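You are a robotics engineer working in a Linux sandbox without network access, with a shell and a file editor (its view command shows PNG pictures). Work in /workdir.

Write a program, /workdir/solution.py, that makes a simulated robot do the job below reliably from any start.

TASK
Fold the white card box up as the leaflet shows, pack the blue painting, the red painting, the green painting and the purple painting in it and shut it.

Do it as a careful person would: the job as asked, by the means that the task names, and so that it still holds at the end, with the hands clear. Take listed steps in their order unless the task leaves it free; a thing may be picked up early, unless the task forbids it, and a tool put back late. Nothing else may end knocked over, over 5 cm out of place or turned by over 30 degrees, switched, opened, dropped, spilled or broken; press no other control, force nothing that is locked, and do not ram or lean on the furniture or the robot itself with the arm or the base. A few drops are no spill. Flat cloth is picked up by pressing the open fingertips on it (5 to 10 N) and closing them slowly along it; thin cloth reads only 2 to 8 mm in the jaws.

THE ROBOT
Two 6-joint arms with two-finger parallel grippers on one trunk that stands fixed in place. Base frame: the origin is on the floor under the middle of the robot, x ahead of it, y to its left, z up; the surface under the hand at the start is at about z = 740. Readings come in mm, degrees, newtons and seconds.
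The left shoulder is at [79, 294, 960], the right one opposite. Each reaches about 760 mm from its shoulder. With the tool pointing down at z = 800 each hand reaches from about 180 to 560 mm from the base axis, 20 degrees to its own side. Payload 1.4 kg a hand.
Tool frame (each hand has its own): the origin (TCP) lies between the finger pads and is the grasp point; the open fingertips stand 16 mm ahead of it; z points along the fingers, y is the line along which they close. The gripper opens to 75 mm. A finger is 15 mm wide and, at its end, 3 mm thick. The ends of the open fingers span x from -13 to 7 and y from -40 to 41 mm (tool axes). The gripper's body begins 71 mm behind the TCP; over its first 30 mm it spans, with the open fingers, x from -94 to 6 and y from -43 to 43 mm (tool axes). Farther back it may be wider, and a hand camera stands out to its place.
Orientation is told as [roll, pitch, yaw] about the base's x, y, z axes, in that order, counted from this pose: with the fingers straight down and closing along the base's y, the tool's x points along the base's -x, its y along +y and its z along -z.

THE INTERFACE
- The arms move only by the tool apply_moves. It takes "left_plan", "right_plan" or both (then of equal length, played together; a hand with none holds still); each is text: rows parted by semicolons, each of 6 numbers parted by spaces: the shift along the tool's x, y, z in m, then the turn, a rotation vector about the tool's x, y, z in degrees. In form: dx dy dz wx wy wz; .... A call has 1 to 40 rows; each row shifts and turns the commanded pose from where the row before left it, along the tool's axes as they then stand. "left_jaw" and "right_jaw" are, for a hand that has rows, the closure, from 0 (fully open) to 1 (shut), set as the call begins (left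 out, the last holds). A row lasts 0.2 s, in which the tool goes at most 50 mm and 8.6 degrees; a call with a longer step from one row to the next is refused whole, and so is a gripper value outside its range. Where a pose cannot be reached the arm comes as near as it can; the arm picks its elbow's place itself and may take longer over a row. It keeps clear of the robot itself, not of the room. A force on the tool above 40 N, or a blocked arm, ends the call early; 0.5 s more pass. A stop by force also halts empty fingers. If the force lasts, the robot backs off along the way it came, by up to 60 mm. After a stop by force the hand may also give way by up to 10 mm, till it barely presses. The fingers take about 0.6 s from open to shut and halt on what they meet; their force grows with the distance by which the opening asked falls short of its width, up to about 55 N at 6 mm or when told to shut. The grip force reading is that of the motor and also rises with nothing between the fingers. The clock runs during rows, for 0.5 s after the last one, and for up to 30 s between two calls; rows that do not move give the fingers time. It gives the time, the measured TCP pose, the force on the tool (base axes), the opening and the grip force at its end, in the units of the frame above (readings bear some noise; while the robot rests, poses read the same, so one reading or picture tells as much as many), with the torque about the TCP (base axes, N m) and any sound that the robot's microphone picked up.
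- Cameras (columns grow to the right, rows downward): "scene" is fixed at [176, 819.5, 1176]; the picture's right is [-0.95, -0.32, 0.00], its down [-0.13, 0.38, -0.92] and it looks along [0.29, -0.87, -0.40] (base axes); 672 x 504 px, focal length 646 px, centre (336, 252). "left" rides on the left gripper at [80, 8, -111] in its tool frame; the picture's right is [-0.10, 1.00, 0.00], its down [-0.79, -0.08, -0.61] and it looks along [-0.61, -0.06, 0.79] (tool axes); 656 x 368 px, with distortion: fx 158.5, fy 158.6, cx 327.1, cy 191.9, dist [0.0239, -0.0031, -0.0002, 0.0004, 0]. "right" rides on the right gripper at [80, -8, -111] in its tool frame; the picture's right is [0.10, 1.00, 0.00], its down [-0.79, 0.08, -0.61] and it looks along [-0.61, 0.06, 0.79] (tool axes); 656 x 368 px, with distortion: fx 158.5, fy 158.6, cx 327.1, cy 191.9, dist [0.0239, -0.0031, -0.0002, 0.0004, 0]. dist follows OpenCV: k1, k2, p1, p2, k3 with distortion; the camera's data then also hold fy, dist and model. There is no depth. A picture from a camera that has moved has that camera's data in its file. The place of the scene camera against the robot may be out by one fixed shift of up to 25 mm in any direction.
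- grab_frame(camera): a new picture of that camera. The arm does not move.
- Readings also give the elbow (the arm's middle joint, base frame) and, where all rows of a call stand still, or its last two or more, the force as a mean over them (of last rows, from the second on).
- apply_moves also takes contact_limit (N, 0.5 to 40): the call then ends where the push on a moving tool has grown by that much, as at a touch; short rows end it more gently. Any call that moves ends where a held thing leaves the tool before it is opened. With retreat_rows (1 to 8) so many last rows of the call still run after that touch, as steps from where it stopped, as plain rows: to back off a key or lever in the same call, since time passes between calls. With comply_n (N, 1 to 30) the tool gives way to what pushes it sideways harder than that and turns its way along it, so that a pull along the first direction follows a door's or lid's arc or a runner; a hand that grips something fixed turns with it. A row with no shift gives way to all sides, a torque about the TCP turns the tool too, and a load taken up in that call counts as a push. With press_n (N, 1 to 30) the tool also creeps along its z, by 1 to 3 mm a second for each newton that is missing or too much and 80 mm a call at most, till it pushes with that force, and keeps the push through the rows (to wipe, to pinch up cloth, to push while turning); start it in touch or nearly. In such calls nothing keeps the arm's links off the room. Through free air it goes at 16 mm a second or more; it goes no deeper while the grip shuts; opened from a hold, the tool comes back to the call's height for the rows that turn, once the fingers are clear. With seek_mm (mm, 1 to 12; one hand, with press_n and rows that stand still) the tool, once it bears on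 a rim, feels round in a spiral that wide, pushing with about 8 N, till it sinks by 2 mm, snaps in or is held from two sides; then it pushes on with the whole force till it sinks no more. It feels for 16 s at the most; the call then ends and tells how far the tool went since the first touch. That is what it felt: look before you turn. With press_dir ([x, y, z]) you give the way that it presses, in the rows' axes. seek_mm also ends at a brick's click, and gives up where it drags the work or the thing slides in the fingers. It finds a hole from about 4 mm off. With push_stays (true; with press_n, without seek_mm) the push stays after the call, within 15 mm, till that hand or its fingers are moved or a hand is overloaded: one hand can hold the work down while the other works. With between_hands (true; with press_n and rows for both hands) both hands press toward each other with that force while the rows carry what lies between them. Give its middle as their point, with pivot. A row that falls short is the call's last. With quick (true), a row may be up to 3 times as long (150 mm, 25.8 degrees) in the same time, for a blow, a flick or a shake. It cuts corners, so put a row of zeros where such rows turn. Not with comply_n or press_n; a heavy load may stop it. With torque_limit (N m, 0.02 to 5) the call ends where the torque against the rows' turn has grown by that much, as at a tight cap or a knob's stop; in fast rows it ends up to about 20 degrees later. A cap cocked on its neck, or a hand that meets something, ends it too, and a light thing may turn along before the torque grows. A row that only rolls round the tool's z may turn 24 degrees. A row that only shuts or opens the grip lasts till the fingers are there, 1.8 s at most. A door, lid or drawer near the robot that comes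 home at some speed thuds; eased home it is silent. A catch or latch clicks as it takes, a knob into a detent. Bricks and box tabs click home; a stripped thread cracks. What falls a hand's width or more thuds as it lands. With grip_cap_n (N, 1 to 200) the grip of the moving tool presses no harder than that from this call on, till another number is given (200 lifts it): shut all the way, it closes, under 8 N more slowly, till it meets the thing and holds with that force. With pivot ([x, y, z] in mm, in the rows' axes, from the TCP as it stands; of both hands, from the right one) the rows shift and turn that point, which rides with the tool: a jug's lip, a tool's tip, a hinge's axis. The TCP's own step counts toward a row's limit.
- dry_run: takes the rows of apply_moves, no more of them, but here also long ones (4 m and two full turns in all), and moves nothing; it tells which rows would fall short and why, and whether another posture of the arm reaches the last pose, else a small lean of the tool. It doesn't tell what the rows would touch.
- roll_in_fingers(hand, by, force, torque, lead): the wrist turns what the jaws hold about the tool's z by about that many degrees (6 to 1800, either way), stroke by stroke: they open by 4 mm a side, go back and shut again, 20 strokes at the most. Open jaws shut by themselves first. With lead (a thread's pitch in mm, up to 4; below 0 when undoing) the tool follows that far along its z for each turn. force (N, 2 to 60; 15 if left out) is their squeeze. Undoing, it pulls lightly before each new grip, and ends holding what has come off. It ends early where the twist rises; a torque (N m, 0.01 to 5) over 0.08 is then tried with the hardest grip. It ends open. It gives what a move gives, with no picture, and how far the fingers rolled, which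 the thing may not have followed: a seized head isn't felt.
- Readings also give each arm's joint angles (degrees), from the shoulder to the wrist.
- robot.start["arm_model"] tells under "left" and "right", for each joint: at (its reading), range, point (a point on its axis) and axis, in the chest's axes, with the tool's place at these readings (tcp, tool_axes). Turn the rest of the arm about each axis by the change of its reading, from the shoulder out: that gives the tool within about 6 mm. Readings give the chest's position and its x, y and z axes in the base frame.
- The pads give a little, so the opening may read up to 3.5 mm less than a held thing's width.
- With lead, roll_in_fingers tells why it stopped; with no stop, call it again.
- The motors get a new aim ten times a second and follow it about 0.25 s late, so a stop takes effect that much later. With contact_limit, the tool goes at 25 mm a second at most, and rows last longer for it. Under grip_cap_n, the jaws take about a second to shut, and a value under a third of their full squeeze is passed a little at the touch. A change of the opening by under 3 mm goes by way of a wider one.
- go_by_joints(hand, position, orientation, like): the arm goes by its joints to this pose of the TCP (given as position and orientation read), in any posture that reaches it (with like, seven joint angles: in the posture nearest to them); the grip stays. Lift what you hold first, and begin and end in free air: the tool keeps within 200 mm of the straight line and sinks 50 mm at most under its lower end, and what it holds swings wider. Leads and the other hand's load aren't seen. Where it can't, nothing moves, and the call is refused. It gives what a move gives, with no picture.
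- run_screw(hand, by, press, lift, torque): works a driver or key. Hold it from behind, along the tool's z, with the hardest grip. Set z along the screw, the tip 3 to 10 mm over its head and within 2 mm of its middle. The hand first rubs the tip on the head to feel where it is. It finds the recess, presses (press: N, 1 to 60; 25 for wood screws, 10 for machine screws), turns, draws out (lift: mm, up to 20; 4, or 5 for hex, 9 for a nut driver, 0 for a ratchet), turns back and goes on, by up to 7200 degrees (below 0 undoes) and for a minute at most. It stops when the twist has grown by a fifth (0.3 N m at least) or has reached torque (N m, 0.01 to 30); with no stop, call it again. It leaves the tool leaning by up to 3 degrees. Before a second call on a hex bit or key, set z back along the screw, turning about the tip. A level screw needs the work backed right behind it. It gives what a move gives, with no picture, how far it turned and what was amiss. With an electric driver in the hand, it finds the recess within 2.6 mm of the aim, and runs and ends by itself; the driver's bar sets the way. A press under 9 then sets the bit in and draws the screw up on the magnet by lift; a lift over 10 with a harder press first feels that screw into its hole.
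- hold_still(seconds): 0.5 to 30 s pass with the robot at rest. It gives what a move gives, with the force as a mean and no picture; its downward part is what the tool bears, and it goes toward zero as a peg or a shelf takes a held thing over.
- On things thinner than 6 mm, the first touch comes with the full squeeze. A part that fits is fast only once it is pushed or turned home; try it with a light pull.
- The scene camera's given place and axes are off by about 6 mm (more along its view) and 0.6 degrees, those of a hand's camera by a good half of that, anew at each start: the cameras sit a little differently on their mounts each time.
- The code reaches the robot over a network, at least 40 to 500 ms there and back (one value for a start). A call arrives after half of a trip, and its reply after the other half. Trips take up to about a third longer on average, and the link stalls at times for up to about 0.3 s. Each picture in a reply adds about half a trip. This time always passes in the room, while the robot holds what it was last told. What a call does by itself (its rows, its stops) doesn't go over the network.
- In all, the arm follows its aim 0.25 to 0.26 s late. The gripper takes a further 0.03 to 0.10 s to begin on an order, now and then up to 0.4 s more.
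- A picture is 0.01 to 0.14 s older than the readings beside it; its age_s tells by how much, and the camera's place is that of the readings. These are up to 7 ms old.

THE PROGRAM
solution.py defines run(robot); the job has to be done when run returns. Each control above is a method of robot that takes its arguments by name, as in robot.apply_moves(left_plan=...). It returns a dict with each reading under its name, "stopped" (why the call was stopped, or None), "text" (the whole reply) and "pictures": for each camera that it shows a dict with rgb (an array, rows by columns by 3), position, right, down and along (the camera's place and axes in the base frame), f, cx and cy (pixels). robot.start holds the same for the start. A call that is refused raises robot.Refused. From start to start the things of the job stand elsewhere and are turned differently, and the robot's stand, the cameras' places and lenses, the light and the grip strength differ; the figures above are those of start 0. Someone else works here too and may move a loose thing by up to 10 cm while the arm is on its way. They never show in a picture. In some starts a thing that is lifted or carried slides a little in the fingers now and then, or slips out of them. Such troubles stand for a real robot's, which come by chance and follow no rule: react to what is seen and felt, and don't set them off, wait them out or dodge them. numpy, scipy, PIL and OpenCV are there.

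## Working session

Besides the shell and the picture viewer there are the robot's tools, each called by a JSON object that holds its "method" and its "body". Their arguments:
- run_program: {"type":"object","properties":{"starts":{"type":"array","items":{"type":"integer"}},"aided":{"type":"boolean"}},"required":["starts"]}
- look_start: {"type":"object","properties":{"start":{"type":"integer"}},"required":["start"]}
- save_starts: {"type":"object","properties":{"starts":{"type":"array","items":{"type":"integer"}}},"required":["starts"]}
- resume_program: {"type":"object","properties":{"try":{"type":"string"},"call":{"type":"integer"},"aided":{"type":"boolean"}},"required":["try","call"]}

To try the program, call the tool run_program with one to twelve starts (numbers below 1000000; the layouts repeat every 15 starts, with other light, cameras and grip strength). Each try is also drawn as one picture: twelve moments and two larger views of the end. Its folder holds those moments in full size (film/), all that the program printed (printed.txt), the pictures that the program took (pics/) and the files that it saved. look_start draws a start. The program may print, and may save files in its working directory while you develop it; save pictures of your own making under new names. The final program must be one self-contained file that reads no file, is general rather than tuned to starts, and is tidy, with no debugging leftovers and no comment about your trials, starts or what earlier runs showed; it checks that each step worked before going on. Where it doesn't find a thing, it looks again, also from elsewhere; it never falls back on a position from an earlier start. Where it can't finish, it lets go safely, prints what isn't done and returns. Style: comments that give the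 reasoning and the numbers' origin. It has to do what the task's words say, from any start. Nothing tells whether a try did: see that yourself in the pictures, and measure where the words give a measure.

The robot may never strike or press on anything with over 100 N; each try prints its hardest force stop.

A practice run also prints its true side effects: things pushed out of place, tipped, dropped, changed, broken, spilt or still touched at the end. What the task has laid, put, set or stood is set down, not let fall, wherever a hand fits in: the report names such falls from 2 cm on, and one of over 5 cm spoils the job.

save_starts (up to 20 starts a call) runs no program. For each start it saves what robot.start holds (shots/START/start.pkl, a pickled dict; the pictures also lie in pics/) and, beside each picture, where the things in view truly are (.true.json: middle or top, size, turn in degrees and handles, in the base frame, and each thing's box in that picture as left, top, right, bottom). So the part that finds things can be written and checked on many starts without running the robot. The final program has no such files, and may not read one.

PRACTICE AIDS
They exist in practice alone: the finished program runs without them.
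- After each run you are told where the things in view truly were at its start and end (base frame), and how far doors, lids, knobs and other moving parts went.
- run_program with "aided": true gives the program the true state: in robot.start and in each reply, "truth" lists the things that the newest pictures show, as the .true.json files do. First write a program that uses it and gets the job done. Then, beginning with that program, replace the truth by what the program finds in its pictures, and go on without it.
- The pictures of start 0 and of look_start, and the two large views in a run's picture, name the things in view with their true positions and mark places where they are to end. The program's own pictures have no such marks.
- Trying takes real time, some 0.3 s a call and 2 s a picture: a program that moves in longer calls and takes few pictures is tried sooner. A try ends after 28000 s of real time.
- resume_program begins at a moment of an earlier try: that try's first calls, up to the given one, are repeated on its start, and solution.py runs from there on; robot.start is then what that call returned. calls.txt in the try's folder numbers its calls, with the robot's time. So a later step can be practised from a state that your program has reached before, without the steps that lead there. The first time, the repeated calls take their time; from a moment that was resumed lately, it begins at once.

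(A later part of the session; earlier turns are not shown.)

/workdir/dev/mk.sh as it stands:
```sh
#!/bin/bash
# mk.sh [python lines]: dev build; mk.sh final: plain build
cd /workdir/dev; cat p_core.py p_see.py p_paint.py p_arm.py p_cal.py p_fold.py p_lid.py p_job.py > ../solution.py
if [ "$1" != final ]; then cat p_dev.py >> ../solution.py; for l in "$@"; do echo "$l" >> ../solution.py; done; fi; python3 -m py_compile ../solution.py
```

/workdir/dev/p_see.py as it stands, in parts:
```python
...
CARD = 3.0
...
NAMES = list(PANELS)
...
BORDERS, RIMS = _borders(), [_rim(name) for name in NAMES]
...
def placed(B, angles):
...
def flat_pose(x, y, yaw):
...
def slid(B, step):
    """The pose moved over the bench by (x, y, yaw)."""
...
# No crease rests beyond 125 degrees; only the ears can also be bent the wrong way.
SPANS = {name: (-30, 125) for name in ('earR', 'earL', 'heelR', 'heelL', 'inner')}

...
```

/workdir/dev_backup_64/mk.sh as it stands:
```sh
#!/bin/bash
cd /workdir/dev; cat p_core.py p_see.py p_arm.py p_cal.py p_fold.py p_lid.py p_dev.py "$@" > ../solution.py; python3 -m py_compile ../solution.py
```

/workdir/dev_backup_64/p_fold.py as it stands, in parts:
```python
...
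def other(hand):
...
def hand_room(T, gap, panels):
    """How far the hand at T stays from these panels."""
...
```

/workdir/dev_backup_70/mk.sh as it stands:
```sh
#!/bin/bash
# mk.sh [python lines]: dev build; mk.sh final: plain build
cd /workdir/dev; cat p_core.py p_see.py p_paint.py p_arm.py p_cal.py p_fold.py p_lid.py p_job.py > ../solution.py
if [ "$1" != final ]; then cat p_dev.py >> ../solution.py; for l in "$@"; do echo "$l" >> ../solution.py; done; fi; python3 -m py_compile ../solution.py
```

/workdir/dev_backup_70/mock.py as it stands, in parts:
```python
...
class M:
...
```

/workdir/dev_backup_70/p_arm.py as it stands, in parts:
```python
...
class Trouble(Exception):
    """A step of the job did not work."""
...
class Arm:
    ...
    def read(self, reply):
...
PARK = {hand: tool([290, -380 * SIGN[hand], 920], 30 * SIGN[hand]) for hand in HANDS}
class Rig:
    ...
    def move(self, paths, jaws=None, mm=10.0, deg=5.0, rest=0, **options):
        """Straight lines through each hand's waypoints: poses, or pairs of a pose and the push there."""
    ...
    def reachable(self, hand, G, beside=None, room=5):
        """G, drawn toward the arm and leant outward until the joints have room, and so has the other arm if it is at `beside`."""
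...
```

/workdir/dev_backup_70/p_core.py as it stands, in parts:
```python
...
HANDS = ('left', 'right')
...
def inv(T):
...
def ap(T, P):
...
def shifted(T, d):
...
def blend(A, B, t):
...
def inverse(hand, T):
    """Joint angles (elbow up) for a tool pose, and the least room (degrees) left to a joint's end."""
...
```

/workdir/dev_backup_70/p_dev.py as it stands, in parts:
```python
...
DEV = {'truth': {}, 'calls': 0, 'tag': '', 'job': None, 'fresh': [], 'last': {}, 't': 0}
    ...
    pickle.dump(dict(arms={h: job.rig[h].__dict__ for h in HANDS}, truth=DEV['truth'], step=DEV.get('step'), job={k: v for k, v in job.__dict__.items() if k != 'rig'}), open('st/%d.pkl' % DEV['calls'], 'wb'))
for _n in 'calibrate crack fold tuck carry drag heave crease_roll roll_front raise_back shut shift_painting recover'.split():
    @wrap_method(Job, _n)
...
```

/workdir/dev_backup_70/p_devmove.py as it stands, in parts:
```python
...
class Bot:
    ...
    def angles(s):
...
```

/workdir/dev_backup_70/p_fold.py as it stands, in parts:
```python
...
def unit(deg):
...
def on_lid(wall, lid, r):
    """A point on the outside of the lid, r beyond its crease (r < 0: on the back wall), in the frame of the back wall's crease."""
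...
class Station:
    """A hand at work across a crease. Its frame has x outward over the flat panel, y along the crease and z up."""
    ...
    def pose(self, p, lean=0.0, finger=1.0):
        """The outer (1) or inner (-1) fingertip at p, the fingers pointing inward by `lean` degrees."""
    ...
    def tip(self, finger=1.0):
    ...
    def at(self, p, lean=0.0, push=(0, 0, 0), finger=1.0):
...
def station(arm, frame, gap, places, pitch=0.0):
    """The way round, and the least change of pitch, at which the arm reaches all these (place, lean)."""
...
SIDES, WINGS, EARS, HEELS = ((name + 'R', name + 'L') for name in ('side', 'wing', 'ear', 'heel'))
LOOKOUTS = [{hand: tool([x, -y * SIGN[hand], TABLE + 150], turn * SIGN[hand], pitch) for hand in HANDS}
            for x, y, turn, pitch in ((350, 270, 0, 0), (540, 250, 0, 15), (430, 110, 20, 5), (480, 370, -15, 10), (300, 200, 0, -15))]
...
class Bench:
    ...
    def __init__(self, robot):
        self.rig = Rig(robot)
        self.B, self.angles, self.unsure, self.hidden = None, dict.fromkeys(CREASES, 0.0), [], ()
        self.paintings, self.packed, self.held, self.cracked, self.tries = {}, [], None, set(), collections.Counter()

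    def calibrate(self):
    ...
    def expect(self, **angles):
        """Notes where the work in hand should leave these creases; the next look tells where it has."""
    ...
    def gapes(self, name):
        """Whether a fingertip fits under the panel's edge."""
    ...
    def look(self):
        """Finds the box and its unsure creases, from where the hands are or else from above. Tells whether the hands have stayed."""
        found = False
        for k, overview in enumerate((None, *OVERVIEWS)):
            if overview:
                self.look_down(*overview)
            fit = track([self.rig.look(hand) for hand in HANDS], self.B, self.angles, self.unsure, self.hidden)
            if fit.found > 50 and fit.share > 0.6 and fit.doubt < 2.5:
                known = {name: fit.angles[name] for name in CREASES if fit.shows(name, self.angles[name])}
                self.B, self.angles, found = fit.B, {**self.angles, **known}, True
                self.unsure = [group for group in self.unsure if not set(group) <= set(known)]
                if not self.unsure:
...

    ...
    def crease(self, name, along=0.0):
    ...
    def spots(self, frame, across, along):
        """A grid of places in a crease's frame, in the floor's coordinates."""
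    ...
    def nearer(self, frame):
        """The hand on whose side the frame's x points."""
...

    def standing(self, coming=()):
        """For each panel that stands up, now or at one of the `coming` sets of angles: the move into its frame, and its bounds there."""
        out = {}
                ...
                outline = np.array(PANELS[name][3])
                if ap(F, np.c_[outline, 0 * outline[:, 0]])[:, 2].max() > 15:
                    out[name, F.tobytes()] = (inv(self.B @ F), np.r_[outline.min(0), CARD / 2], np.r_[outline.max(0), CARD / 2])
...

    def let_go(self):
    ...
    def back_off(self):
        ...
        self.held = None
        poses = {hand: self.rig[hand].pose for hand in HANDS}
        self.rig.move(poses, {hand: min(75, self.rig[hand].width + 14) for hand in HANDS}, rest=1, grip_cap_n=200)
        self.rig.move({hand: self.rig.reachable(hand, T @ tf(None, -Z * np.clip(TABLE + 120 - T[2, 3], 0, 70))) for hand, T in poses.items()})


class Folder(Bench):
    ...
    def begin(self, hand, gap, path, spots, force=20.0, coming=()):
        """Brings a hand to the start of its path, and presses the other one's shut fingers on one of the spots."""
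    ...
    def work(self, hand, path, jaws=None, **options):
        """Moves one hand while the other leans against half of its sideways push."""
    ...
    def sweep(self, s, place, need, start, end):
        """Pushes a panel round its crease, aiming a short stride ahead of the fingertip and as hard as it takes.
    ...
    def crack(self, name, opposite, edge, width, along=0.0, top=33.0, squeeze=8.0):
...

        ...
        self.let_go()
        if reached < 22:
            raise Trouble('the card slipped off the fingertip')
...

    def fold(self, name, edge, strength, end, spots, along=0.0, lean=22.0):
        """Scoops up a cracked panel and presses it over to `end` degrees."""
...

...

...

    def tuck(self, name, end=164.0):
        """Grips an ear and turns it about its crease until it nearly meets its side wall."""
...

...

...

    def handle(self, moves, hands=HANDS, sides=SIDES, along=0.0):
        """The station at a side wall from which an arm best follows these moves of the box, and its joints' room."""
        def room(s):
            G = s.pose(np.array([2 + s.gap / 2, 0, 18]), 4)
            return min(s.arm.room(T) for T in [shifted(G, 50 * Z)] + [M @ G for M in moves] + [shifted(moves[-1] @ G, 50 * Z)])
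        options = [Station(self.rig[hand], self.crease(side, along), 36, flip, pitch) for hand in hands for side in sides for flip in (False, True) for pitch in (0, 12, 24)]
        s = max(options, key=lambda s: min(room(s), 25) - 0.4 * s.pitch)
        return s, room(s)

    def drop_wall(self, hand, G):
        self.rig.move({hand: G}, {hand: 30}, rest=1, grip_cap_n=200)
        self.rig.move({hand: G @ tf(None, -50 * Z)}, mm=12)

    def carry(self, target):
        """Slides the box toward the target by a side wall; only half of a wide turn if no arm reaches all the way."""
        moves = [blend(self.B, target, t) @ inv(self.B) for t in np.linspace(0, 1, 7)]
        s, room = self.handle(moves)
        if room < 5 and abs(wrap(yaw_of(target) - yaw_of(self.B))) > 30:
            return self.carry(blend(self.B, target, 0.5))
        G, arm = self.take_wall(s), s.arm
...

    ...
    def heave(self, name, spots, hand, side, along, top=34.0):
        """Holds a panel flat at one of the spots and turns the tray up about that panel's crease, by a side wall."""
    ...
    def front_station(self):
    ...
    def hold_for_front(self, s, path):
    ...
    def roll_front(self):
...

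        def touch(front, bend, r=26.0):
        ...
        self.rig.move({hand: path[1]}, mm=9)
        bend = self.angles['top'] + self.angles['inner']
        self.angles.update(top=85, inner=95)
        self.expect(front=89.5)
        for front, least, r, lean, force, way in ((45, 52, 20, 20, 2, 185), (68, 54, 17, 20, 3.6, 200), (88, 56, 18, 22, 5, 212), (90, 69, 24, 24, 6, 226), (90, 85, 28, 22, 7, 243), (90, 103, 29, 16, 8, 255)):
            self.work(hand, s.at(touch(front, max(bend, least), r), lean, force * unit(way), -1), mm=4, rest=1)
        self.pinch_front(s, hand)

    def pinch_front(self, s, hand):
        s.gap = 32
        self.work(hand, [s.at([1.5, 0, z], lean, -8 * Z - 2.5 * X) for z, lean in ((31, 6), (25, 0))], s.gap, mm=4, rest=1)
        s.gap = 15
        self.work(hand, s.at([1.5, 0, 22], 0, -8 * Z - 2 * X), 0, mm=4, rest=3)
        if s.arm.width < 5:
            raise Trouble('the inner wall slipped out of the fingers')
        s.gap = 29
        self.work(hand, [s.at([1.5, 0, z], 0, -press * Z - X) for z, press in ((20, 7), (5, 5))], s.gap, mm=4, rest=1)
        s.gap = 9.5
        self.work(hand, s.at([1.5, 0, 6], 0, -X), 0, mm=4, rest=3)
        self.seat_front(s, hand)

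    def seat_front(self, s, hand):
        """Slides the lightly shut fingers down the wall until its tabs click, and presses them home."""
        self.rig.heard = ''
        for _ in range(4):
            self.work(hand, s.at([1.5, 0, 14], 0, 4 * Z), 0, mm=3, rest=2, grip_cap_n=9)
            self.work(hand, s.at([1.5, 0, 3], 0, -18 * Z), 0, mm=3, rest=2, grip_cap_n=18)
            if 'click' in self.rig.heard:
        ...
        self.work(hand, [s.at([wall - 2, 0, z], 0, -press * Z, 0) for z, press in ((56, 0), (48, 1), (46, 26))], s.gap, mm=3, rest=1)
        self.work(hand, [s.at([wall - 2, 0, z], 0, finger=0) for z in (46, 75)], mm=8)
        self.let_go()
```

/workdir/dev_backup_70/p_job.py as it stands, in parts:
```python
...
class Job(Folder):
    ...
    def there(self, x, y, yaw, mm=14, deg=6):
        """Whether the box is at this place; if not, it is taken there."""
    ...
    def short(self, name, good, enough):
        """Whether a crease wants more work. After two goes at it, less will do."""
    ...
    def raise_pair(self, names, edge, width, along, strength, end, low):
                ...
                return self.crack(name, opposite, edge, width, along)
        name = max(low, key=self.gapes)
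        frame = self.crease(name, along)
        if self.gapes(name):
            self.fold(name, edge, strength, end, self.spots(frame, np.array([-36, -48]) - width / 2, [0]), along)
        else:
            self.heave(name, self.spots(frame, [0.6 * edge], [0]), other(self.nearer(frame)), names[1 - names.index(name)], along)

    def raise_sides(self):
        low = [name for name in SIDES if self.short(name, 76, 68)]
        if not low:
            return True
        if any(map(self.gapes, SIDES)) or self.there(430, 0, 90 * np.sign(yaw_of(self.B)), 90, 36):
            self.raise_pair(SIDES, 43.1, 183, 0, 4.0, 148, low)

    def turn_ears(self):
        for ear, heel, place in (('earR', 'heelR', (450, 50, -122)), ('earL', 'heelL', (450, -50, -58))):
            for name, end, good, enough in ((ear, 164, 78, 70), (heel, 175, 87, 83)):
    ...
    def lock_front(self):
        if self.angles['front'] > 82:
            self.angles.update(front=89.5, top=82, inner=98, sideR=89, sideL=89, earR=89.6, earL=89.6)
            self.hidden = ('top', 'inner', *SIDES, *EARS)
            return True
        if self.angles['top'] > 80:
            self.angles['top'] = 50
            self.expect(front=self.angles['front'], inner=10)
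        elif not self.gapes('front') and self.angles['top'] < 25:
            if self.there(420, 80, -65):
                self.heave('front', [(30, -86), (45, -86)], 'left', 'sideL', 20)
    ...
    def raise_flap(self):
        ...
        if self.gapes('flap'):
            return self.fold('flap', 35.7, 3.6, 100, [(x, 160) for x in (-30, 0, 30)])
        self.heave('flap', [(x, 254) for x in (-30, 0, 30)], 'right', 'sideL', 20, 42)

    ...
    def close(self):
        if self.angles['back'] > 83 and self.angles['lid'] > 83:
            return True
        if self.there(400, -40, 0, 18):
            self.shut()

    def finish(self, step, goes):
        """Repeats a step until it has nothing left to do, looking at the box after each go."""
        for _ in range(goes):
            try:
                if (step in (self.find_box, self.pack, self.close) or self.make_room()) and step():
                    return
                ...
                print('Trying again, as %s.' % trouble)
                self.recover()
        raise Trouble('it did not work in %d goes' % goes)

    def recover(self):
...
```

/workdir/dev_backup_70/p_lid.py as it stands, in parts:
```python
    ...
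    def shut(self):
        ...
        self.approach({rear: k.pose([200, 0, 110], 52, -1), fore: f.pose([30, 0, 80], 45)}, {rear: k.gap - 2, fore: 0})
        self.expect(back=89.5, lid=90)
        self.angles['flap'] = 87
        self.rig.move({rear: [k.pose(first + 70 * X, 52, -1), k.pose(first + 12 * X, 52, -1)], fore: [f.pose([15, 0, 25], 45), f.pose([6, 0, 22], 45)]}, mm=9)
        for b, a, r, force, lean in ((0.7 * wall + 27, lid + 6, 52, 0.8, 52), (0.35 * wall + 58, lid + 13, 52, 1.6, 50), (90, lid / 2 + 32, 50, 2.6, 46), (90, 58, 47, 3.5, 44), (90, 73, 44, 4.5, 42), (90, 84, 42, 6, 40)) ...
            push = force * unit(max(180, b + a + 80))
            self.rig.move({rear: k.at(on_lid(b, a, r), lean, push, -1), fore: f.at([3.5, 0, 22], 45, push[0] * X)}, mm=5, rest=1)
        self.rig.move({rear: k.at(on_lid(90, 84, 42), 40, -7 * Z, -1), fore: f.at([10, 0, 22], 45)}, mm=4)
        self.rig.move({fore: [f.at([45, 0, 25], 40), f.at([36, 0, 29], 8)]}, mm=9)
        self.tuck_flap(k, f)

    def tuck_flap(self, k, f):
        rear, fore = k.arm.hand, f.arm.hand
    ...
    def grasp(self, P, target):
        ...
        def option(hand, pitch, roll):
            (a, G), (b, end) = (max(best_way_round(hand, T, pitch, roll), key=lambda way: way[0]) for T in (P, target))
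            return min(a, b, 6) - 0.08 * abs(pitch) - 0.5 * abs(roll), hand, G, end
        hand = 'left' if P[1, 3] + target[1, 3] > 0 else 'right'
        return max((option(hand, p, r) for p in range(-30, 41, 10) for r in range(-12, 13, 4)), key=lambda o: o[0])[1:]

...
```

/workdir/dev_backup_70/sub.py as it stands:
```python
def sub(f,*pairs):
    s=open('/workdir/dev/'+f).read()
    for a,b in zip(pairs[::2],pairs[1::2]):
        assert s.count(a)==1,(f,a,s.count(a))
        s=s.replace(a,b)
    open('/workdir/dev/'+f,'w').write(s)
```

```bash
cd /workdir/dev; python3 - <<'EOF'
from sub import sub
sub('p_see.py',
"""SPANS = {name: (-30, 125) for name in ('earR', 'earL', 'heelR', 'heelL', 'inner')}""",
"""SPANS = {'inner': (0, 140), **dict.fromkeys(('earR', 'earL', 'heelR', 'heelL'), (-30, 125))}""")
sub('p_fold.py',
"fit.share > 0.6 and", "fit.share > 0.6 - 0.04 * k and",
"""    def standing(self, coming=()):
        \"\"\"For each panel that stands up, now or at one of the `coming` sets of angles: the move into its frame, and its bounds there.\"\"\"""",
"""    def standing(self, coming=(), names=NAMES):
        \"\"\"For each of these panels that stands up, now or at one of the `coming` sets of angles: the move into its frame, and its bounds there.\"\"\"""",
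"if ap(F, np.c_[outline, 0 * outline[:, 0]])[:, 2].max() > 15:", "if name in names and ap(F, np.c_[outline, 0 * outline[:, 0]])[:, 2].max() > 15:",
"""LOOKOUTS = [""", """COVER = ('lid', 'flap', *WINGS)
LOOKOUTS = [""",
"""self.cracked, self.tries = {}, [], None, set(), collections.Counter()""", """self.cracked, self.tries = {}, [], None, set(), collections.Counter()
        self.clicked = False""",
"""        poses = {hand: self.rig[hand].pose for hand in HANDS}
        self.rig.move(poses, {hand: min(75, self.rig[hand].width + 14) for hand in HANDS}, rest=1, grip_cap_n=200)
""","""        poses = {hand: self.rig[hand].pose for hand in HANDS}
        self.rig.move(poses, {hand: min(75, self.rig[hand].width + 14) for hand in HANDS}, rest=1, grip_cap_n=200)
        poses = {hand: self.rig.reachable(hand, shifted(T, 12 * Z), room=0) for hand, T in poses.items()}
        self.rig.move(poses, mm=6)
""",
"""        if reached < 22:""","""        if reached < 25:""")
s=open('p_fold.py').read()
a=s.index("    def fold(self"); b=s.index("    def tuck(self")
s=s[:a]+'''    def fold(self, name, edge, strength, end, spots, along=0.0, firm=0.0, upright=5.0):
        """Scoops up a cracked panel, lets it spring back, and presses it over to `end` degrees, the last part harder by `firm` newtons."""
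        frame, first = self.crease(name, along), self.angles[name]
        hand = self.nearer(frame)

        def ramp(a):
            """The panel's edge rides up the finger's pad. The tip stays low, so that it cannot slip over the edge."""
            pad = np.clip(a + 3, 58, 90 - upright)
            return CARD / 2 * (Z - unit(a + 90)) + edge * unit(a) - np.interp(a, [5, 22, 55], [3, 4.5, edge - 15]) * unit(max(pad, a)), 90 - pad

        def wedge(a):
            return np.interp(a, [35, 60], [1.8, 1.1]) * strength * unit(np.interp(a, [15, 35, 84], [152, 166, 176]))

        def place(a):
            return CARD / 2 * (Z - unit(a + 90)) + np.interp(a, [100, 130], [edge - 11, edge - 9]) * unit(a), 22

        def need(a):
            return (strength + np.interp(a, [end - 18, end], [0, firm])) * unit(np.interp(a, [55, 180], [150, 260]))
        s = station(self.rig[hand], frame, 30, [((edge + 9, 0, 0), 32), ramp(84), place(end)])
        above = s.pose([edge + 9, 0, 50], 32) if first < 40 else s.pose(place(first)[0] + [14, 0, 40], 22)
        self.begin(hand, s.gap, [above, s.at(*ramp(84), wedge(84)), s.at(*place(90), need(90)), s.at(*place(end), need(end)), s.pose(place(0.45 * end)[0] + [10, 0, 40], 22)], spots)
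        self.expect(**{name: first})
        if first < 40:
            self.rig.move({hand: [s.at([edge + 9, 0, 20], 32), s.at([edge + 9, 0, 5], 32)]}, mm=9)
            self.rig.move({hand: s.at([edge + 9, 0, 0.5], 32, -3 * Z)}, mm=3)
            self.work(hand, s.at([edge - 3, 0, 0.5], 32, -(strength + 2) * X - 3 * Z), mm=3.5, rest=1)
            reached = self.sweep(s, ramp, wedge, 8, 86)
            if reached < 45:
                raise Trouble('the fingertip did not get under the card')
            first = 0.6 * reached - 6
            self.work(hand, [s.at(*ramp(reached - 20), 0.3 * wedge(reached)), s.at(*ramp(first))], mm=6)
        self.work(hand, s.at(place(first)[0] + 14 * X, 22), mm=8)
        reached = self.sweep(s, place, need, max(first, 60), end)
        if reached > 160:
            self.work(hand, s.at(*place(end), need(end)), rest=1)
        self.angles[name] = 0.6 * reached - 7
        back = [s.at(*place(a), 0.5 * need(a) * max(0, 1 - k / 3)) for k, a in enumerate(np.arange(reached - 18, 0.45 * reached, -18))]
        p = place(0.45 * reached)[0]
        self.work(hand, back + [s.at(p, 22), s.at(p + 40 * Z + 10 * X, 22)], mm=7)
        self.let_go()

'''+s[b:]
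open('p_fold.py','w').write(s)
sub('p_fold.py',
"""    def handle(self, moves, hands=HANDS, sides=SIDES, along=0.0):
        \"\"\"The station at a side wall from which an arm best follows these moves of the box, and its joints' room.\"\"\"
        def room(s):
            G = s.pose(np.array([2 + s.gap / 2, 0, 18]), 4)
            return min(s.arm.room(T) for T in [shifted(G, 50 * Z)] + [M @ G for M in moves] + [shifted(moves[-1] @ G, 50 * Z)])
        options = [Station(self.rig[hand], self.crease(side, along), 36, flip, pitch) for hand in hands for side in sides for flip in (False, True) for pitch in (0, 12, 24)]
        s = max(options, key=lambda s: min(room(s), 25) - 0.4 * s.pitch)
        return s, room(s)
""","""    def handle(self, moves, hands=HANDS, sides=SIDES, along=0.0):
        \"\"\"The station at a side wall from which an arm best follows these moves of the box, clear of a raised lid, and its joints' room.\"\"\"
        def room(s):
            G = s.pose(np.array([2 + s.gap / 2, 0, 18]), 4)
            spare = min(s.arm.room(T) for T in [shifted(G, 50 * Z)] + [M @ G for M in moves] + [shifted(moves[-1] @ G, 50 * Z)])
            return min(spare, hand_room(G, 0, cover) - 8, hand_room(shifted(G, 50 * Z), s.gap, cover) - 8)
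        cover = self.standing(names=COVER)
        options = [Station(self.rig[hand], self.crease(side, along), 36, flip, pitch) for hand in hands for side in sides for flip in (False, True) for pitch in (0, 12, 24)]
        s = max(options, key=lambda s: min(room(s), 25) - 0.4 * s.pitch)
        return s, room(s)
""",
"s, room = self.handle(moves)\n", "s, room = self.handle(moves, along=-25.0 * (self.angles['back'] > 15))\n",
"""        bend = self.angles['top'] + self.angles['inner']
        self.angles.update(top=85, inner=95)
        self.expect(front=89.5)
""","""        bend, self.rig.heard = self.angles['top'] + self.angles['inner'], ''
        self.expect(front=51, inner=bend - 47)
        self.angles['top'] = 47
""",
"""        self.pinch_front(s, hand)

    def pinch_front(self, s, hand):
        s.gap = 32
        self.work(hand, [s.at([1.5, 0, z], lean, -8 * Z - 2.5 * X) for z, lean in ((31, 6), (25, 0))], s.gap, mm=4, rest=1)
        s.gap = 15
        self.work(hand, s.at([1.5, 0, 22], 0, -8 * Z - 2 * X), 0, mm=4, rest=3)
        if s.arm.width < 5:
            raise Trouble('the inner wall slipped out of the fingers')
        s.gap = 29
""","""        for force in (13, 17, 21):
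            self.work(hand, s.at(touch(90, 112, 30), 12, force * unit(262), -1), mm=4, rest=1)
            if s.tip(-1)[2] < 40:
                break
        self.pinch_front(s, hand, force)

    def pinch_front(self, s, hand, force):
        s.gap = 32
        self.work(hand, [s.at([1.5, 0, z], lean, (5 - force) * Z - 2.5 * X) for z, lean in ((31, 6), (25, 0))], s.gap, mm=4, rest=1)
        if s.tip(-1)[2] > 41.5:
            raise Trouble('the inner wall does not go down')
        s.gap = 15
        self.work(hand, s.at([1.5, 0, 22], 0, -8 * Z - 2 * X), 0, mm=4, rest=3)
        if s.arm.width < 5:
            raise Trouble('the inner wall slipped out of the fingers')
        self.seat_front(s, hand)

    def reseat_front(self):
        s, hand = self.front_station()
        self.hold_for_front(s, [s.pose([5, 0, 80], 0), s.pose([1.5, 0, 5], 0)])
        self.expect(front=self.angles['front'], inner=self.angles['inner'])
        self.rig.heard = ''
        self.work(hand, [s.at([5, 0, z], 0) for z in (55, 35)], mm=7)
        self.seat_front(s, hand)

    def seat_front(self, s, hand):
        \"\"\"Squeezes the two walls at their foot, slides the lightly shut fingers down them until the tabs click, and presses these home.\"\"\"
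        s.gap = 29
""",
"""        self.seat_front(s, hand)

    def seat_front(self, s, hand):
        \"\"\"Slides the lightly shut fingers down the wall until its tabs click, and presses them home.\"\"\"
        self.rig.heard = ''
        for _ in range(4):
            self.work(hand, s.at([1.5, 0, 14], 0, 4 * Z), 0, mm=3, rest=2, grip_cap_n=9)
""","""        for height, squeeze in ((16, 9), (19, 8), (22, 8), (25, 7), (25, 6)):
            self.work(hand, s.at([1.5, 0, height], 0, 5 * Z), 0, mm=3, rest=2, grip_cap_n=squeeze)
""",
"""for z in (46, 75)], mm=8)
        self.let_go()
""","""for z in (46, 75)], mm=8)
        self.let_go()
        self.clicked = 'click' in self.rig.heard
        if self.clicked:
            self.unsure = []
            self.angles.update(top=82, inner=98)
            self.expect(front=89.5)
""")
sub('p_lid.py',
"""        self.expect(back=89.5, lid=90)
        self.angles['flap'] = 87
""","""        self.expect(back=wall, lid=lid)
""",
"""fore: f.at([3.5, 0, 22], 45, push[0] * X)}, mm=5, rest=1)
""","""fore: f.at([3.5, 0, 22], 45, push[0] * X)}, mm=5, rest=1)
            if k.tip(-1)[2] > on_lid(b, a, r)[2] + 18:
                raise Trouble('the lid does not come down')
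""",
"""        self.tuck_flap(k, f)
""","""        self.tuck_flap(k, f)
        self.angles.update(back=88, lid=94, flap=85)
""",
"""            return min(a, b, 6) - 0.08 * abs(pitch) - 0.5 * abs(roll), hand, G, end
        hand = 'left' if P[1, 3] + target[1, 3] > 0 else 'right'
""","""            clear = min(hand_room(shifted(T, h * Z), 62, cover) for T in (G, end) for h in (0, 50))
            return min(a, b, 6) + 0.3 * min(clear, 24) - 0.08 * abs(pitch) - 0.5 * abs(roll), hand, G, end
        hand, cover = 'left' if P[1, 3] + target[1, 3] > 0 else 'right', self.standing(names=COVER)
""")
sub('p_job.py',
"""        name = max(low, key=self.gapes)
        frame = self.crease(name, along)
        if self.gapes(name):
            self.fold(name, edge, strength, end, self.spots(frame, np.array([-36, -48]) - width / 2, [0]), along)
        else:
            self.heave(name, self.spots(frame, [0.6 * edge], [0]), other(self.nearer(frame)), names[1 - names.index(name)], along)
""","""        name = low[0]
        self.fold(name, edge, strength, end, self.spots(self.crease(name, along), np.array([-36, -48]) - width / 2, [0]), along, 10)
""",
"self.short(name, 76, 68)","self.short(name, 81, 74)",
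"self.there(430, 0, 90 *","self.there(400, 0, 90 *",
"4.0, 148, low)","4.0, 151 + 2 * min(self.tries[low[0]], 2), low)",
"""        if self.angles['front'] > 82:
            self.angles.update(front=89.5, top=82, inner=98, sideR=89, sideL=89, earR=89.6, earL=89.6)
            self.hidden = ('top', 'inner', *SIDES, *EARS)
            return True
        if self.angles['top'] > 80:
            self.angles['top'] = 50
            self.expect(front=self.angles['front'], inner=10)
""","""        if self.angles['front'] > 82 and (self.clicked or self.tries['reseat'] > 2):
            self.angles.update(front=89.5, top=82, inner=98, sideR=89, sideL=89, earR=89.6, earL=89.6)
            self.hidden = ('front', 'top', 'inner', *SIDES, *EARS)
            return True
        if self.clicked:
            self.clicked, self.angles['top'] = False, 47
            self.expect(front=51, inner=50)
        elif self.angles['front'] > 82:
            if self.there(385, -50, 5, 25, 10):
                self.tries['reseat'] += 1
                self.reseat_front()
""",
"for x in (-30, 0, 30)])\n        self.heave","for x in (-30, 0, 30)], upright=22)\n        self.heave",
"""        if self.angles['back'] > 83 and self.angles['lid'] > 83:
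            return True
        if self.there(400, -40, 0, 18):
""","""        if self.angles['back'] > 78 and self.angles['back'] + self.angles['lid'] > 174:
            return True
        if self.angles['flap'] > 75:
            self.expect(back=self.angles['back'], lid=self.angles['lid'])
            self.expect(flap=52)
        elif self.there(400, -40, 0, 18):
""",
"""        for _ in range(goes):
            try:
                if (step in""","""        troubled = False
        for _ in range(goes):
            try:
                if troubled:
                    self.recover()
                    troubled = False
                if (step in""",
"""                self.recover()
        raise""","""                troubled = True
        raise""")
sub('p_dev.py',"crease_roll roll_front raise_back","crease_roll roll_front reseat_front raise_back")
EOF
cat > m1.py <<'EOF'
# m1.py: clearances of single skills at given places, on the mock robot
import os,sys
src=open('/workdir/dev/mock.py').read().split("if len(sys.argv)>2")[0]; sys.argv=['x','0']; exec(src)
def trial(place,angles,f):
    job=G['Job'](G['Spy'](M())); DEV['min']={}; job.B=flat_pose(*place); job.angles.update(angles); job.paintings={}
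    for h in HANDS: job.rig[h].told=PARK[h]; job.rig[h].aim=job.rig[h].q=inverse(h,PARK[h])[0]
    try: f(job)
    except Trouble as e: return str(e)
    xmax=max(ap(T,r)[:,0].max() for T,r in zip(placed(flat_pose(*place),angles),RIMS))
    return 'xmax %.0f '%xmax+'; '.join('%s h%.0f t%.0f tr%.0f j%.0f r%.0f'%(k,*v) for k,v in DEV['min'].items())
print=_print
EOF
./mk.sh; cat > /tmp/o1.py <<'EOF'
exec(open('/workdir/dev/m1.py').read())
def f(job): job.tuck('earR',164); job.tuck('heelR',175)
for p in ((450,50,-122),(412,50,-122),(405,20,-122),(405,80,-122),(425,50,-135),(425,80,-135),(425,20,-135),(440,60,-145),(405,50,-110)):
    print(p,trial(p,dict(sideR=85,sideL=85,earR=-8,heelR=-8),f),flush=True)
def f(job): job.heave('front', [(30, -86), (45, -86)], 'left', 'sideL', 20)
for p in ((420,80,-65),(403,80,-65),(403,100,-60),(415,90,-50),(403,60,-70)):
    print(p,trial(p,dict(sideR=85,sideL=85,earR=85,heelR=90,earL=85,heelL=90),f),flush=True)
EOF
time python3 /tmp/o1.py
```

```text
(450, 50, -122) xmax 721 tuck:earR h25 t24 tr46 j14 r59; tuck:heelR h46 t83 tr85 j10 r42
(412, 50, -122) xmax 683 tuck:earR h27 t25 tr8 j19 r68; tuck:heelR h48 t83 tr53 j13 r55
(405, 20, -122) xmax 676 tuck:earR h30 t26 tr1 j18 r76; tuck:heelR h54 t87 tr39 j10 r63
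(405, 80, -122) xmax 676 tuck:earR h25 t24 tr1 j23 r61; tuck:heelR h52 t86 tr41 j17 r51
(425, 50, -135) xmax 670 tuck:earR h28 t64 tr15 j23 r60; tuck:heelR h38 t58 tr71 j28 r59
(425, 80, -135) xmax 670 tuck:earR h38 t31 tr15 j23 r50; tuck:heelR h61 t57 tr75 j31 r53
(425, 20, -135) xmax 670 tuck:earR h32 t67 tr15 j23 r68; tuck:heelR h35 t59 tr66 j25 r65
(440, 60, -145) xmax 667 tuck:earR h30 t28 tr34 j23 r47; tuck:heelR h54 t82 tr66 j24 r50
(405, 50, -110) xmax 688 tuck:earR h39 t30 tr14 j3 r72; tuck:heelR h54 t82 tr24 j-2 r48
(420, 80, -65) xmax 700 heave:front h24 t73 tr39 j23 r70
(403, 80, -65) xmax 683 heave:front h15 t53 tr20 j23 r75
(403, 100, -60) xmax 677 heave:front h24 t74 tr32 j23 r74
(415, 90, -50) xmax 672 heave:front h57 t26 tr51 j23 r76
(403, 60, -70) xmax 686 heave:front h19 t50 tr11 j23 r70
real	0m48.989s
user	0m48.898s
sys	0m0.200s
```

```bash
cd /workdir/dev; python3 - <<'EOF'
from sub import sub
sub('p_fold.py',
"""        moves = [blend(self.B, target, t) @ inv(self.B) for t in np.linspace(0, 1, 7)]
""","""        moves = [np.eye(4)] + [self.drawn_in(blend(self.B, target, k / 6)) @ inv(self.B) for k in range(1, 7)]
""",
"return self.carry(blend(self.B, target, 0.5))","return self.carry(self.drawn_in(blend(self.B, target, 0.5)))",
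"""    def carry(self, target):
""","""    def drawn_in(self, B):
        \"\"\"This place of the box, drawn back until the card is clear of the leaflet's stand and the racks at the bench's far side.\"\"\"
        far = max(ap(T, rim)[:, 0].max() for T, rim in zip(placed(B, self.angles), RIMS))
        return slid(B, (min(0, 682 - far), 0, 0))

    def carry(self, target):
""")
sub('p_job.py',"(450, 50, -122)","(432, 55, -138)","(450, -50, -58)","(432, -55, -42)","self.there(420, 80, -65)","self.there(412, 85, -52)")
EOF
./mk.sh; (ALL=1 python3 mock.py 0 | tr ';' '\n' | tr '\n' ';' ; echo; grep -E "^==|CLOSE|!!" /tmp/mock0/log.txt | awk '{print $1=="=="?$5:$0}' | tr '\n' ' ') & (python3 mock.py 5; grep -E "^==|CLOSE|!!" /tmp/mock5/log.txt | awk '{print $1=="=="?$5:$0}' | tr '\n' ' '); wait
```

```text
The box is folded, packed and shut.;start 0 sim 942 cpu 28 cal h61 t104 tr88 j7 r17; shift_painting:blue h203 t71 tr36 j7 r17; shift_painting:green h262 t72 tr110 j23 r59; shift_painting:red h263 t71 tr52 j23 r60; shift_painting:purple h263 t72 tr114 j23 r56; crack:sideR h61 t73 tr44 j11 r21; crack:sideL h68 t57 tr74 j19 r27; fold:sideR h43 t24 tr42 j19 r27; fold:sideL h8 t52 tr58 j8 r13; carry:432,55,-138 h56 t91 tr89 j17 r25; tuck:earR h38 t31 tr30 j23 r55; tuck:heelR h56 t86 tr50 j32 r57; carry:432,-55,-42 h91 t108 tr87 j23 r29; tuck:earL h38 t31 tr27 j23 r55; tuck:heelL h58 t76 tr78 j32 r57; carry:412,85,-52 h81 t91 tr103 j23 r60; heave:front h57 t27 tr47 j23 r80; carry:385,-50,5 h91 t81 tr137 j23 r32; crease_roll h47 t26 tr96 j23 r32; roll_front h28 t26 tr96 j35 r60; carry:310,0,-90 h32 t90 tr32 j11 r14; crack:wingR h71 t51 tr77 j11 r13; crack:wingL h71 t51 tr146 j25 r20; fold:wingR h31 t51 tr130 j25 r19; fold:wingL h22 t54 tr142 j25 r19; carry:430,-180,18 h56 t90 tr46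 j12 r16; heave:flap h59 t67 tr78 j11 r15; fold:flap h23 t37 tr39 j22 r69; raise_back h29 t20 tr48 j17 r61; carry:420,0,-90 h171 t93 tr93 j1 r9; carry:400,-40,0 h264 t80 tr91 j23 r33; shut h16 t46 tr119 j23 r32;
 shift_painting:blue shift_painting:green shift_painting:red shift_painting:purple  crack:sideR crack:sideL fold:sideR fold:sideL  CLOSE [8.4 55.5 67.2 29.8 34.2] fold:sideL ['fold:1323', 'sweep:1254', 'work:1242', 'move:832']  CLOSE [10.2 55.5 58.3 17.3 25.3] fold:sideL ['_:1919', 'fold:1329', 'work:1242', 'move:832']  carry:432,55,-138 tuck:earR tuck:heelR carry:432,-55,-42 tuck:earL tuck:heelL  carry:412,85,-52 heave:front carry:385,-50,5 crease_roll roll_front  carry:310,0,-90 crack:wingR crack:wingL fold:wingR fold:wingL  carry:430,-180,18 heave:flap fold:flap  raise_back  carry:420,0,-90  CLOSE [170.8 129.5 93.4 0.8 9.3] carry:420,0,-90 ['approach:1126', 'travel:1079', 'travel:859', 'fly:879'] shift_painting:blue shift_painting:red shift_painting:green shift_painting:purple  carry:400,-40,0 shut  !! The box is folded, packed and shut. The box is folded, packed and shut.
start 5 sim 955 cpu 29 carry:420,0,-90 h171 t93 tr93 j1 r9
 shift_painting:green shift_painting:blue shift_painting:purple shift_painting:red  drag:400,0,90 crack:sideR crack:sideL fold:sideR fold:sideL  carry:432,55,-138 tuck:earR tuck:heelR carry:432,-55,-42 tuck:earL tuck:heelL  carry:412,85,-52 heave:front carry:385,-50,5 crease_roll roll_front  carry:310,0,-90 crack:wingR crack:wingL fold:wingR fold:wingL  carry:430,-180,18 heave:flap fold:flap  raise_back  carry:420,0,-90  CLOSE [170.8 129.5 93.4 0.8 9.3] carry:420,0,-90 ['approach:1126', 'travel:1079', 'travel:859', 'fly:879'] shift_painting:blue shift_painting:red shift_painting:green shift_painting:purple  carry:400,-40,0 shut  !! The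 box is folded, packed and shut. 
```

```bash
cd /workdir/dev; ./mk.sh "DEV['most']=3"
```

```text
(no output)
```

{"method": "run_program", "body": {"starts": [15,16,17,18,19,21,22,23,24,26,27,28], "aided": true}}

```text
start 15: the program ran to its end; ended at 377 s after 233 calls; force stops 0; side effects: none; picture: runs/071_start15/film.png
truly, at the start (base frame, mm): white card box middle [398.0, 3.0, 741.0], turned -119.0 degrees; blue painting middle [256.0, 295.0, 748.0], turned 66.0 degrees; white card box inside top [400.0, 2.0, 743.0], turned -119.0 degrees; red painting middle [271.0, -252.0, 748.0], turned 109.0 degrees; green painting middle [384.0, 279.0, 748.0], turned -129.0 degrees; purple painting middle [421.0, -230.0, 748.0], turned -145.0 degrees; white card box left front ear middle [373.0, 147.0, 741.0], turned to -0.0 degrees (shut 90.0, open 0.0); white card box right back ear middle [421.0, -140.0, 741.0], turned to 0.0 degrees (shut 90.0, open 0.0); white card box right side middle [343.0, -96.0, 741.0], turned to 0.0 degrees (shut 90.0, open 0.0); white card box right lid wing middle [504.0, -175.0, 741.0], turned to 0.0 degrees (shut 90.0, open 0.0); white card box inner wall middle [276.0, 72.0, 741.0], turned to 0.0 degrees (shut 90.0, open 0.0); white card box right front ear middle [262.0, -50.0, 741.0], turned to -0.0 degrees (shut 90.0, open 0.0); white card box left side middle [454.0, 101.0, 741.0], turned to 0.0 degrees (shut 90.0, open 0.0); white card box wall top middle [298.0, 60.0, 741.0], turned to -0.0 degrees (shut 90.0, open 0.0); white card box front wall middle [319.0, 47.0, 741.0], turned to -0.0 degrees (shut 90.0, open 0.0); white card box back wall middle [477.0, -42.0, 741.0], turned to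 -0.0 degrees (shut 90.0, open 0.0)
truly, at the end (base frame, mm): white card box middle [398.0, 3.0, 741.0], turned -119.0 degrees; blue painting middle [315.0, 353.0, 748.0], turned 0.0 degrees; white card box inside top [399.0, 2.0, 743.0], turned -119.0 degrees; red painting middle [327.0, -366.0, 748.0], turned 180.0 degrees; green painting middle [422.0, 351.0, 748.0], turned 179.0 degrees; purple painting middle [440.0, -366.0, 748.0], turned 179.0 degrees; white card box right side middle [349.0, -85.0, 761.0], turned to 64.6 degrees (shut 90.0, open 0.0); white card box left side middle [445.0, 87.0, 763.0], turned to 76.2 degrees (shut 90.0, open 0.0); white card box right back ear middle [426.0, -131.0, 759.0], turned to -8.3 degrees (shut 90.0, open 0.0); white card box right front ear middle [266.0, -42.0, 759.0], turned to -7.7 degrees (shut 90.0, open 0.0); white card box left front ear middle [364.0, 133.0, 762.0], turned to -0.7 degrees (shut 90.0, open 0.0); white card box left back ear middle [524.0, 44.0, 762.0], turned to -0.7 degrees (shut 90.0, open 0.0); white card box front wall middle [319.0, 47.0, 742.0], turned to 0.1 degrees (shut 90.0, open 0.0); white card box back wall middle [477.0, -41.0, 742.0], turned to 0.1 degrees (shut 90.0, open 0.0); white card box wall top middle [297.0, 60.0, 742.0], turned to -0.1 degrees (shut 90.0, open 0.0); white card box inner wall middle [276.0, 72.0, 742.0], turned to -0.0 degrees (shut 90.0, open 0.0)
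truly, parts that move: white card box left front ear turns from 90 (shut) to 0 (open) degrees: -0 at the start, -11.7 to 0.4 on the way, -0.7 at the end; white card box right back ear turns from 90 (shut) to 0 (open) degrees: 0 at the start, -28.2 to 0.3 on the way, -8.3 at the end; white card box right side turns from 90 (shut) to 0 (open) degrees: 0 at the start, -0.1 to 146.9 on the way, 64.6 at the end; white card box right lid wing turns from 90 (shut) to 0 (open) degrees: 0 at the start, 0 to 1.5 on the way, 1.5 at the end; white card box inner wall turns from 90 (shut) to 0 (open) degrees: 0 at the start, 0 to 0 on the way, -0 at the end; white card box right front ear turns from 90 (shut) to 0 (open) degrees: -0 at the start, -28.3 to 0.2 on the way, -7.7 at the end; white card box left side turns from 90 (shut) to 0 (open) degrees: 0 at the start, 0 to 140.4 on the way, 76.2 at the end; white card box wall top turns from 90 (shut) to 0 (open) degrees: -0 at the start, -0.1 to -0 on the way, -0.1 at the end
Trying again, as the card slipped off the fingertip.
Trying again, as the card slipped off the fingertip.

start 16: the program ran to its end; ended at 1216 s after 580 calls; force stops 0; side effects: none; picture: runs/071_start16/film.png
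truly, at the start (base frame, mm): white card box middle [468.0, 44.0, 741.0], turned -95.0 degrees; blue painting middle [317.0, 265.0, 748.0], turned 61.0 degrees; white card box inside top [469.0, 44.0, 743.0], turned -95.0 degrees; red painting middle [397.0, -142.0, 748.0], turned -30.0 degrees; green painting middle [434.0, 270.0, 748.0], turned 126.0 degrees; purple painting middle [292.0, -118.0, 748.0], turned 140.0 degrees; white card box right front ear middle [365.0, -60.0, 741.0], turned to -0.0 degrees (shut 90.0, open 0.0); white card box left front ear middle [386.0, 165.0, 741.0], turned to -0.0 degrees (shut 90.0, open 0.0); white card box right side middle [457.0, -69.0, 741.0], turned to 0.0 degrees (shut 90.0, open 0.0); white card box inner wall middle [328.0, 57.0, 741.0], turned to 0.0 degrees (shut 90.0, open 0.0); white card box wall top middle [352.0, 55.0, 741.0], turned to -0.0 degrees (shut 90.0, open 0.0); white card box front wall middle [377.0, 53.0, 741.0], turned to -0.0 degrees (shut 90.0, open 0.0); white card box left side middle [478.0, 157.0, 741.0], turned to 0.0 degrees (shut 90.0, open 0.0); white card box right back ear middle [547.0, -77.0, 741.0], turned to 0.0 degrees (shut 90.0, open 0.0); white card box left back ear middle [568.0, 148.0, 741.0], turned to 0.0 degrees (shut 90.0, open 0.0); white card box back wall middle [558.0, 36.0, 741.0], turned to -0.0 degrees (shut 90.0, open 0.0)
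truly, at the end (base frame, mm): white card box middle [410.0, -11.0, 741.0], turned -90.0 degrees; blue painting middle [408.0, 25.0, 751.0], turned 0.0 degrees; white card box inside top [412.0, -11.0, 743.0], turned -90.0 degrees; red painting middle [323.0, -363.0, 748.0], turned 1.0 degrees; green painting middle [374.0, 356.0, 748.0], turned 180.0 degrees; purple painting middle [436.0, -363.0, 748.0], turned -180.0 degrees; yellow divider middle [373.0, -525.0, 785.0], turned -90.0 degrees; red divider middle [415.0, -525.0, 785.0], turned -90.0 degrees; blue divider middle [455.0, -525.0, 785.0], turned -90.0 degrees; divider rack middle [456.0, -525.0, 751.0], turned -90.0 degrees; red divider middle [497.0, -525.0, 785.0], turned -90.0 degrees; yellow divider middle [539.0, -525.0, 785.0], turned -90.0 degrees; white card box right side middle [410.0, -103.0, 763.0], turned to 88.7 degrees (shut 90.0, open 0.0); white card box right front ear middle [344.0, -76.0, 764.0], turned to 89.5 degrees (shut 90.0, open 0.0); white card box right back ear middle [476.0, -79.0, 763.0], turned to 89.0 degrees (shut 90.0, open 0.0); gold roller middle [376.0, 629.0, 761.0], turned 37.0 degrees
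truly, parts that move: white card box right front ear turns from 90 (shut) to 0 (open) degrees: -0 at the start, -23.7 to 163.1 on the way, 89.5 at the end; white card box left front ear turns from 90 (shut) to 0 (open) degrees: -0 at the start, -25.9 to 162.3 on the way, 89.5 at the end; white card box right side turns from 90 (shut) to 0 (open) degrees: 0 at the start, 0 to 144.9 on the way, 88.7 at the end; white card box inner wall turns from 90 (shut) to 0 (open) degrees: 0 at the start, -0.4 to 111.5 on the way, 95.5 at the end; white card box wall top turns from 90 (shut) to 0 (open) degrees: -0 at the start, -0.8 to 98.9 on the way, 83.5 at the end; white card box front wall turns from 90 (shut) to 0 (open) degrees: -0 at the start, -3.1 to 91.3 on the way, 89.3 at the end; white card box left side turns from 90 (shut) to 0 (open) degrees: 0 at the start, -0.1 to 145.8 on the way, 88.7 at the end; white card box right back ear turns from 90 (shut) to 0 (open) degrees: 0 at the start, -23.7 to 165.6 on the way, 89 at the end
Trying again, as the blue painting is not in the fingers.
Trying again, as a place is out of reach.
Trying again, as a place is out of reach.
Trying again, as a place is out of reach.
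Trying again, as a place is out of reach.
Trying again, as a place is out of reach.
Trying again, as a place is out of reach.
Trying again, as a place is out of reach.

start 17: the program ran to its end; ended at 937 s after 521 calls; force stops 0; side effects: none; picture: runs/071_start17/film.png
truly, at the start (base frame, mm): white card box middle [390.0, -61.0, 741.0], turned -87.0 degrees; blue painting middle [284.0, 289.0, 748.0], turned -51.0 degrees; white card box inside top [391.0, -61.0, 743.0], turned -87.0 degrees; red painting middle [556.0, -216.0, 748.0], turned -18.0 degrees; green painting middle [424.0, 185.0, 748.0], turned -72.0 degrees; purple painting middle [401.0, -311.0, 748.0], turned -20.0 degrees; white card box left front ear middle [291.0, 46.0, 741.0], turned to -0.0 degrees (shut 90.0, open 0.0); white card box left side middle [383.0, 52.0, 741.0], turned to 0.0 degrees (shut 90.0, open 0.0); white card box right front ear middle [303.0, -179.0, 741.0], turned to -0.0 degrees (shut 90.0, open 0.0); white card box right side middle [396.0, -174.0, 741.0], turned to 0.0 degrees (shut 90.0, open 0.0); white card box left back ear middle [473.0, 57.0, 741.0], turned to 0.0 degrees (shut 90.0, open 0.0); white card box front wall middle [299.0, -66.0, 741.0], turned to -0.0 degrees (shut 90.0, open 0.0); white card box wall top middle [274.0, -68.0, 741.0], turned to -0.0 degrees (shut 90.0, open 0.0); white card box right back ear middle [486.0, -169.0, 741.0], turned to 0.0 degrees (shut 90.0, open 0.0); white card box inner wall middle [250.0, -69.0, 741.0], turned to 0.0 degrees (shut 90.0, open 0.0); white card box back wall middle [480.0, -56.0, 741.0], turned to -0.0 degrees (shut 90.0, open 0.0)
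truly, at the end (base frame, mm): white card box middle [322.0, 5.0, 742.0], turned -90.0 degrees; blue painting middle [340.0, 358.0, 748.0], turned 0.0 degrees; white card box inside top [323.0, 5.0, 743.0], turned -90.0 degrees; red painting middle [442.0, -362.0, 748.0], turned -4.0 degrees; green painting middle [449.0, 357.0, 748.0], turned 0.0 degrees; purple painting middle [339.0, -361.0, 748.0], turned 0.0 degrees; white card box right lid wing middle [501.0, -80.0, 757.0], turned to 97.2 degrees (shut 90.0, open 0.0); white card box left lid wing middle [501.0, 104.0, 752.0], turned to 41.1 degrees (shut 90.0, open 0.0); white card box lid middle [498.0, 5.0, 741.0], turned to 0.1 degrees (shut 90.0, open 0.0); white card box lid flap middle [579.0, 5.0, 742.0], turned to 0.3 degrees (shut 90.0, open 0.0); white card box right back ear middle [388.0, -63.0, 764.0], turned to 90.0 degrees (shut 90.0, open 0.0); white card box back wall middle [413.0, 5.0, 742.0], turned to -0.1 degrees (shut 90.0, open 0.0); white card box left back ear middle [388.0, 72.0, 764.0], turned to 89.5 degrees (shut 90.0, open 0.0); white card box right side middle [322.0, -87.0, 763.0], turned to 88.5 degrees (shut 90.0, open 0.0); white card box left side middle [322.0, 97.0, 763.0], turned to 88.5 degrees (shut 90.0, open 0.0); white card box wall top middle [256.0, 4.0, 785.0], turned to 80.0 degrees (shut 90.0, open 0.0)
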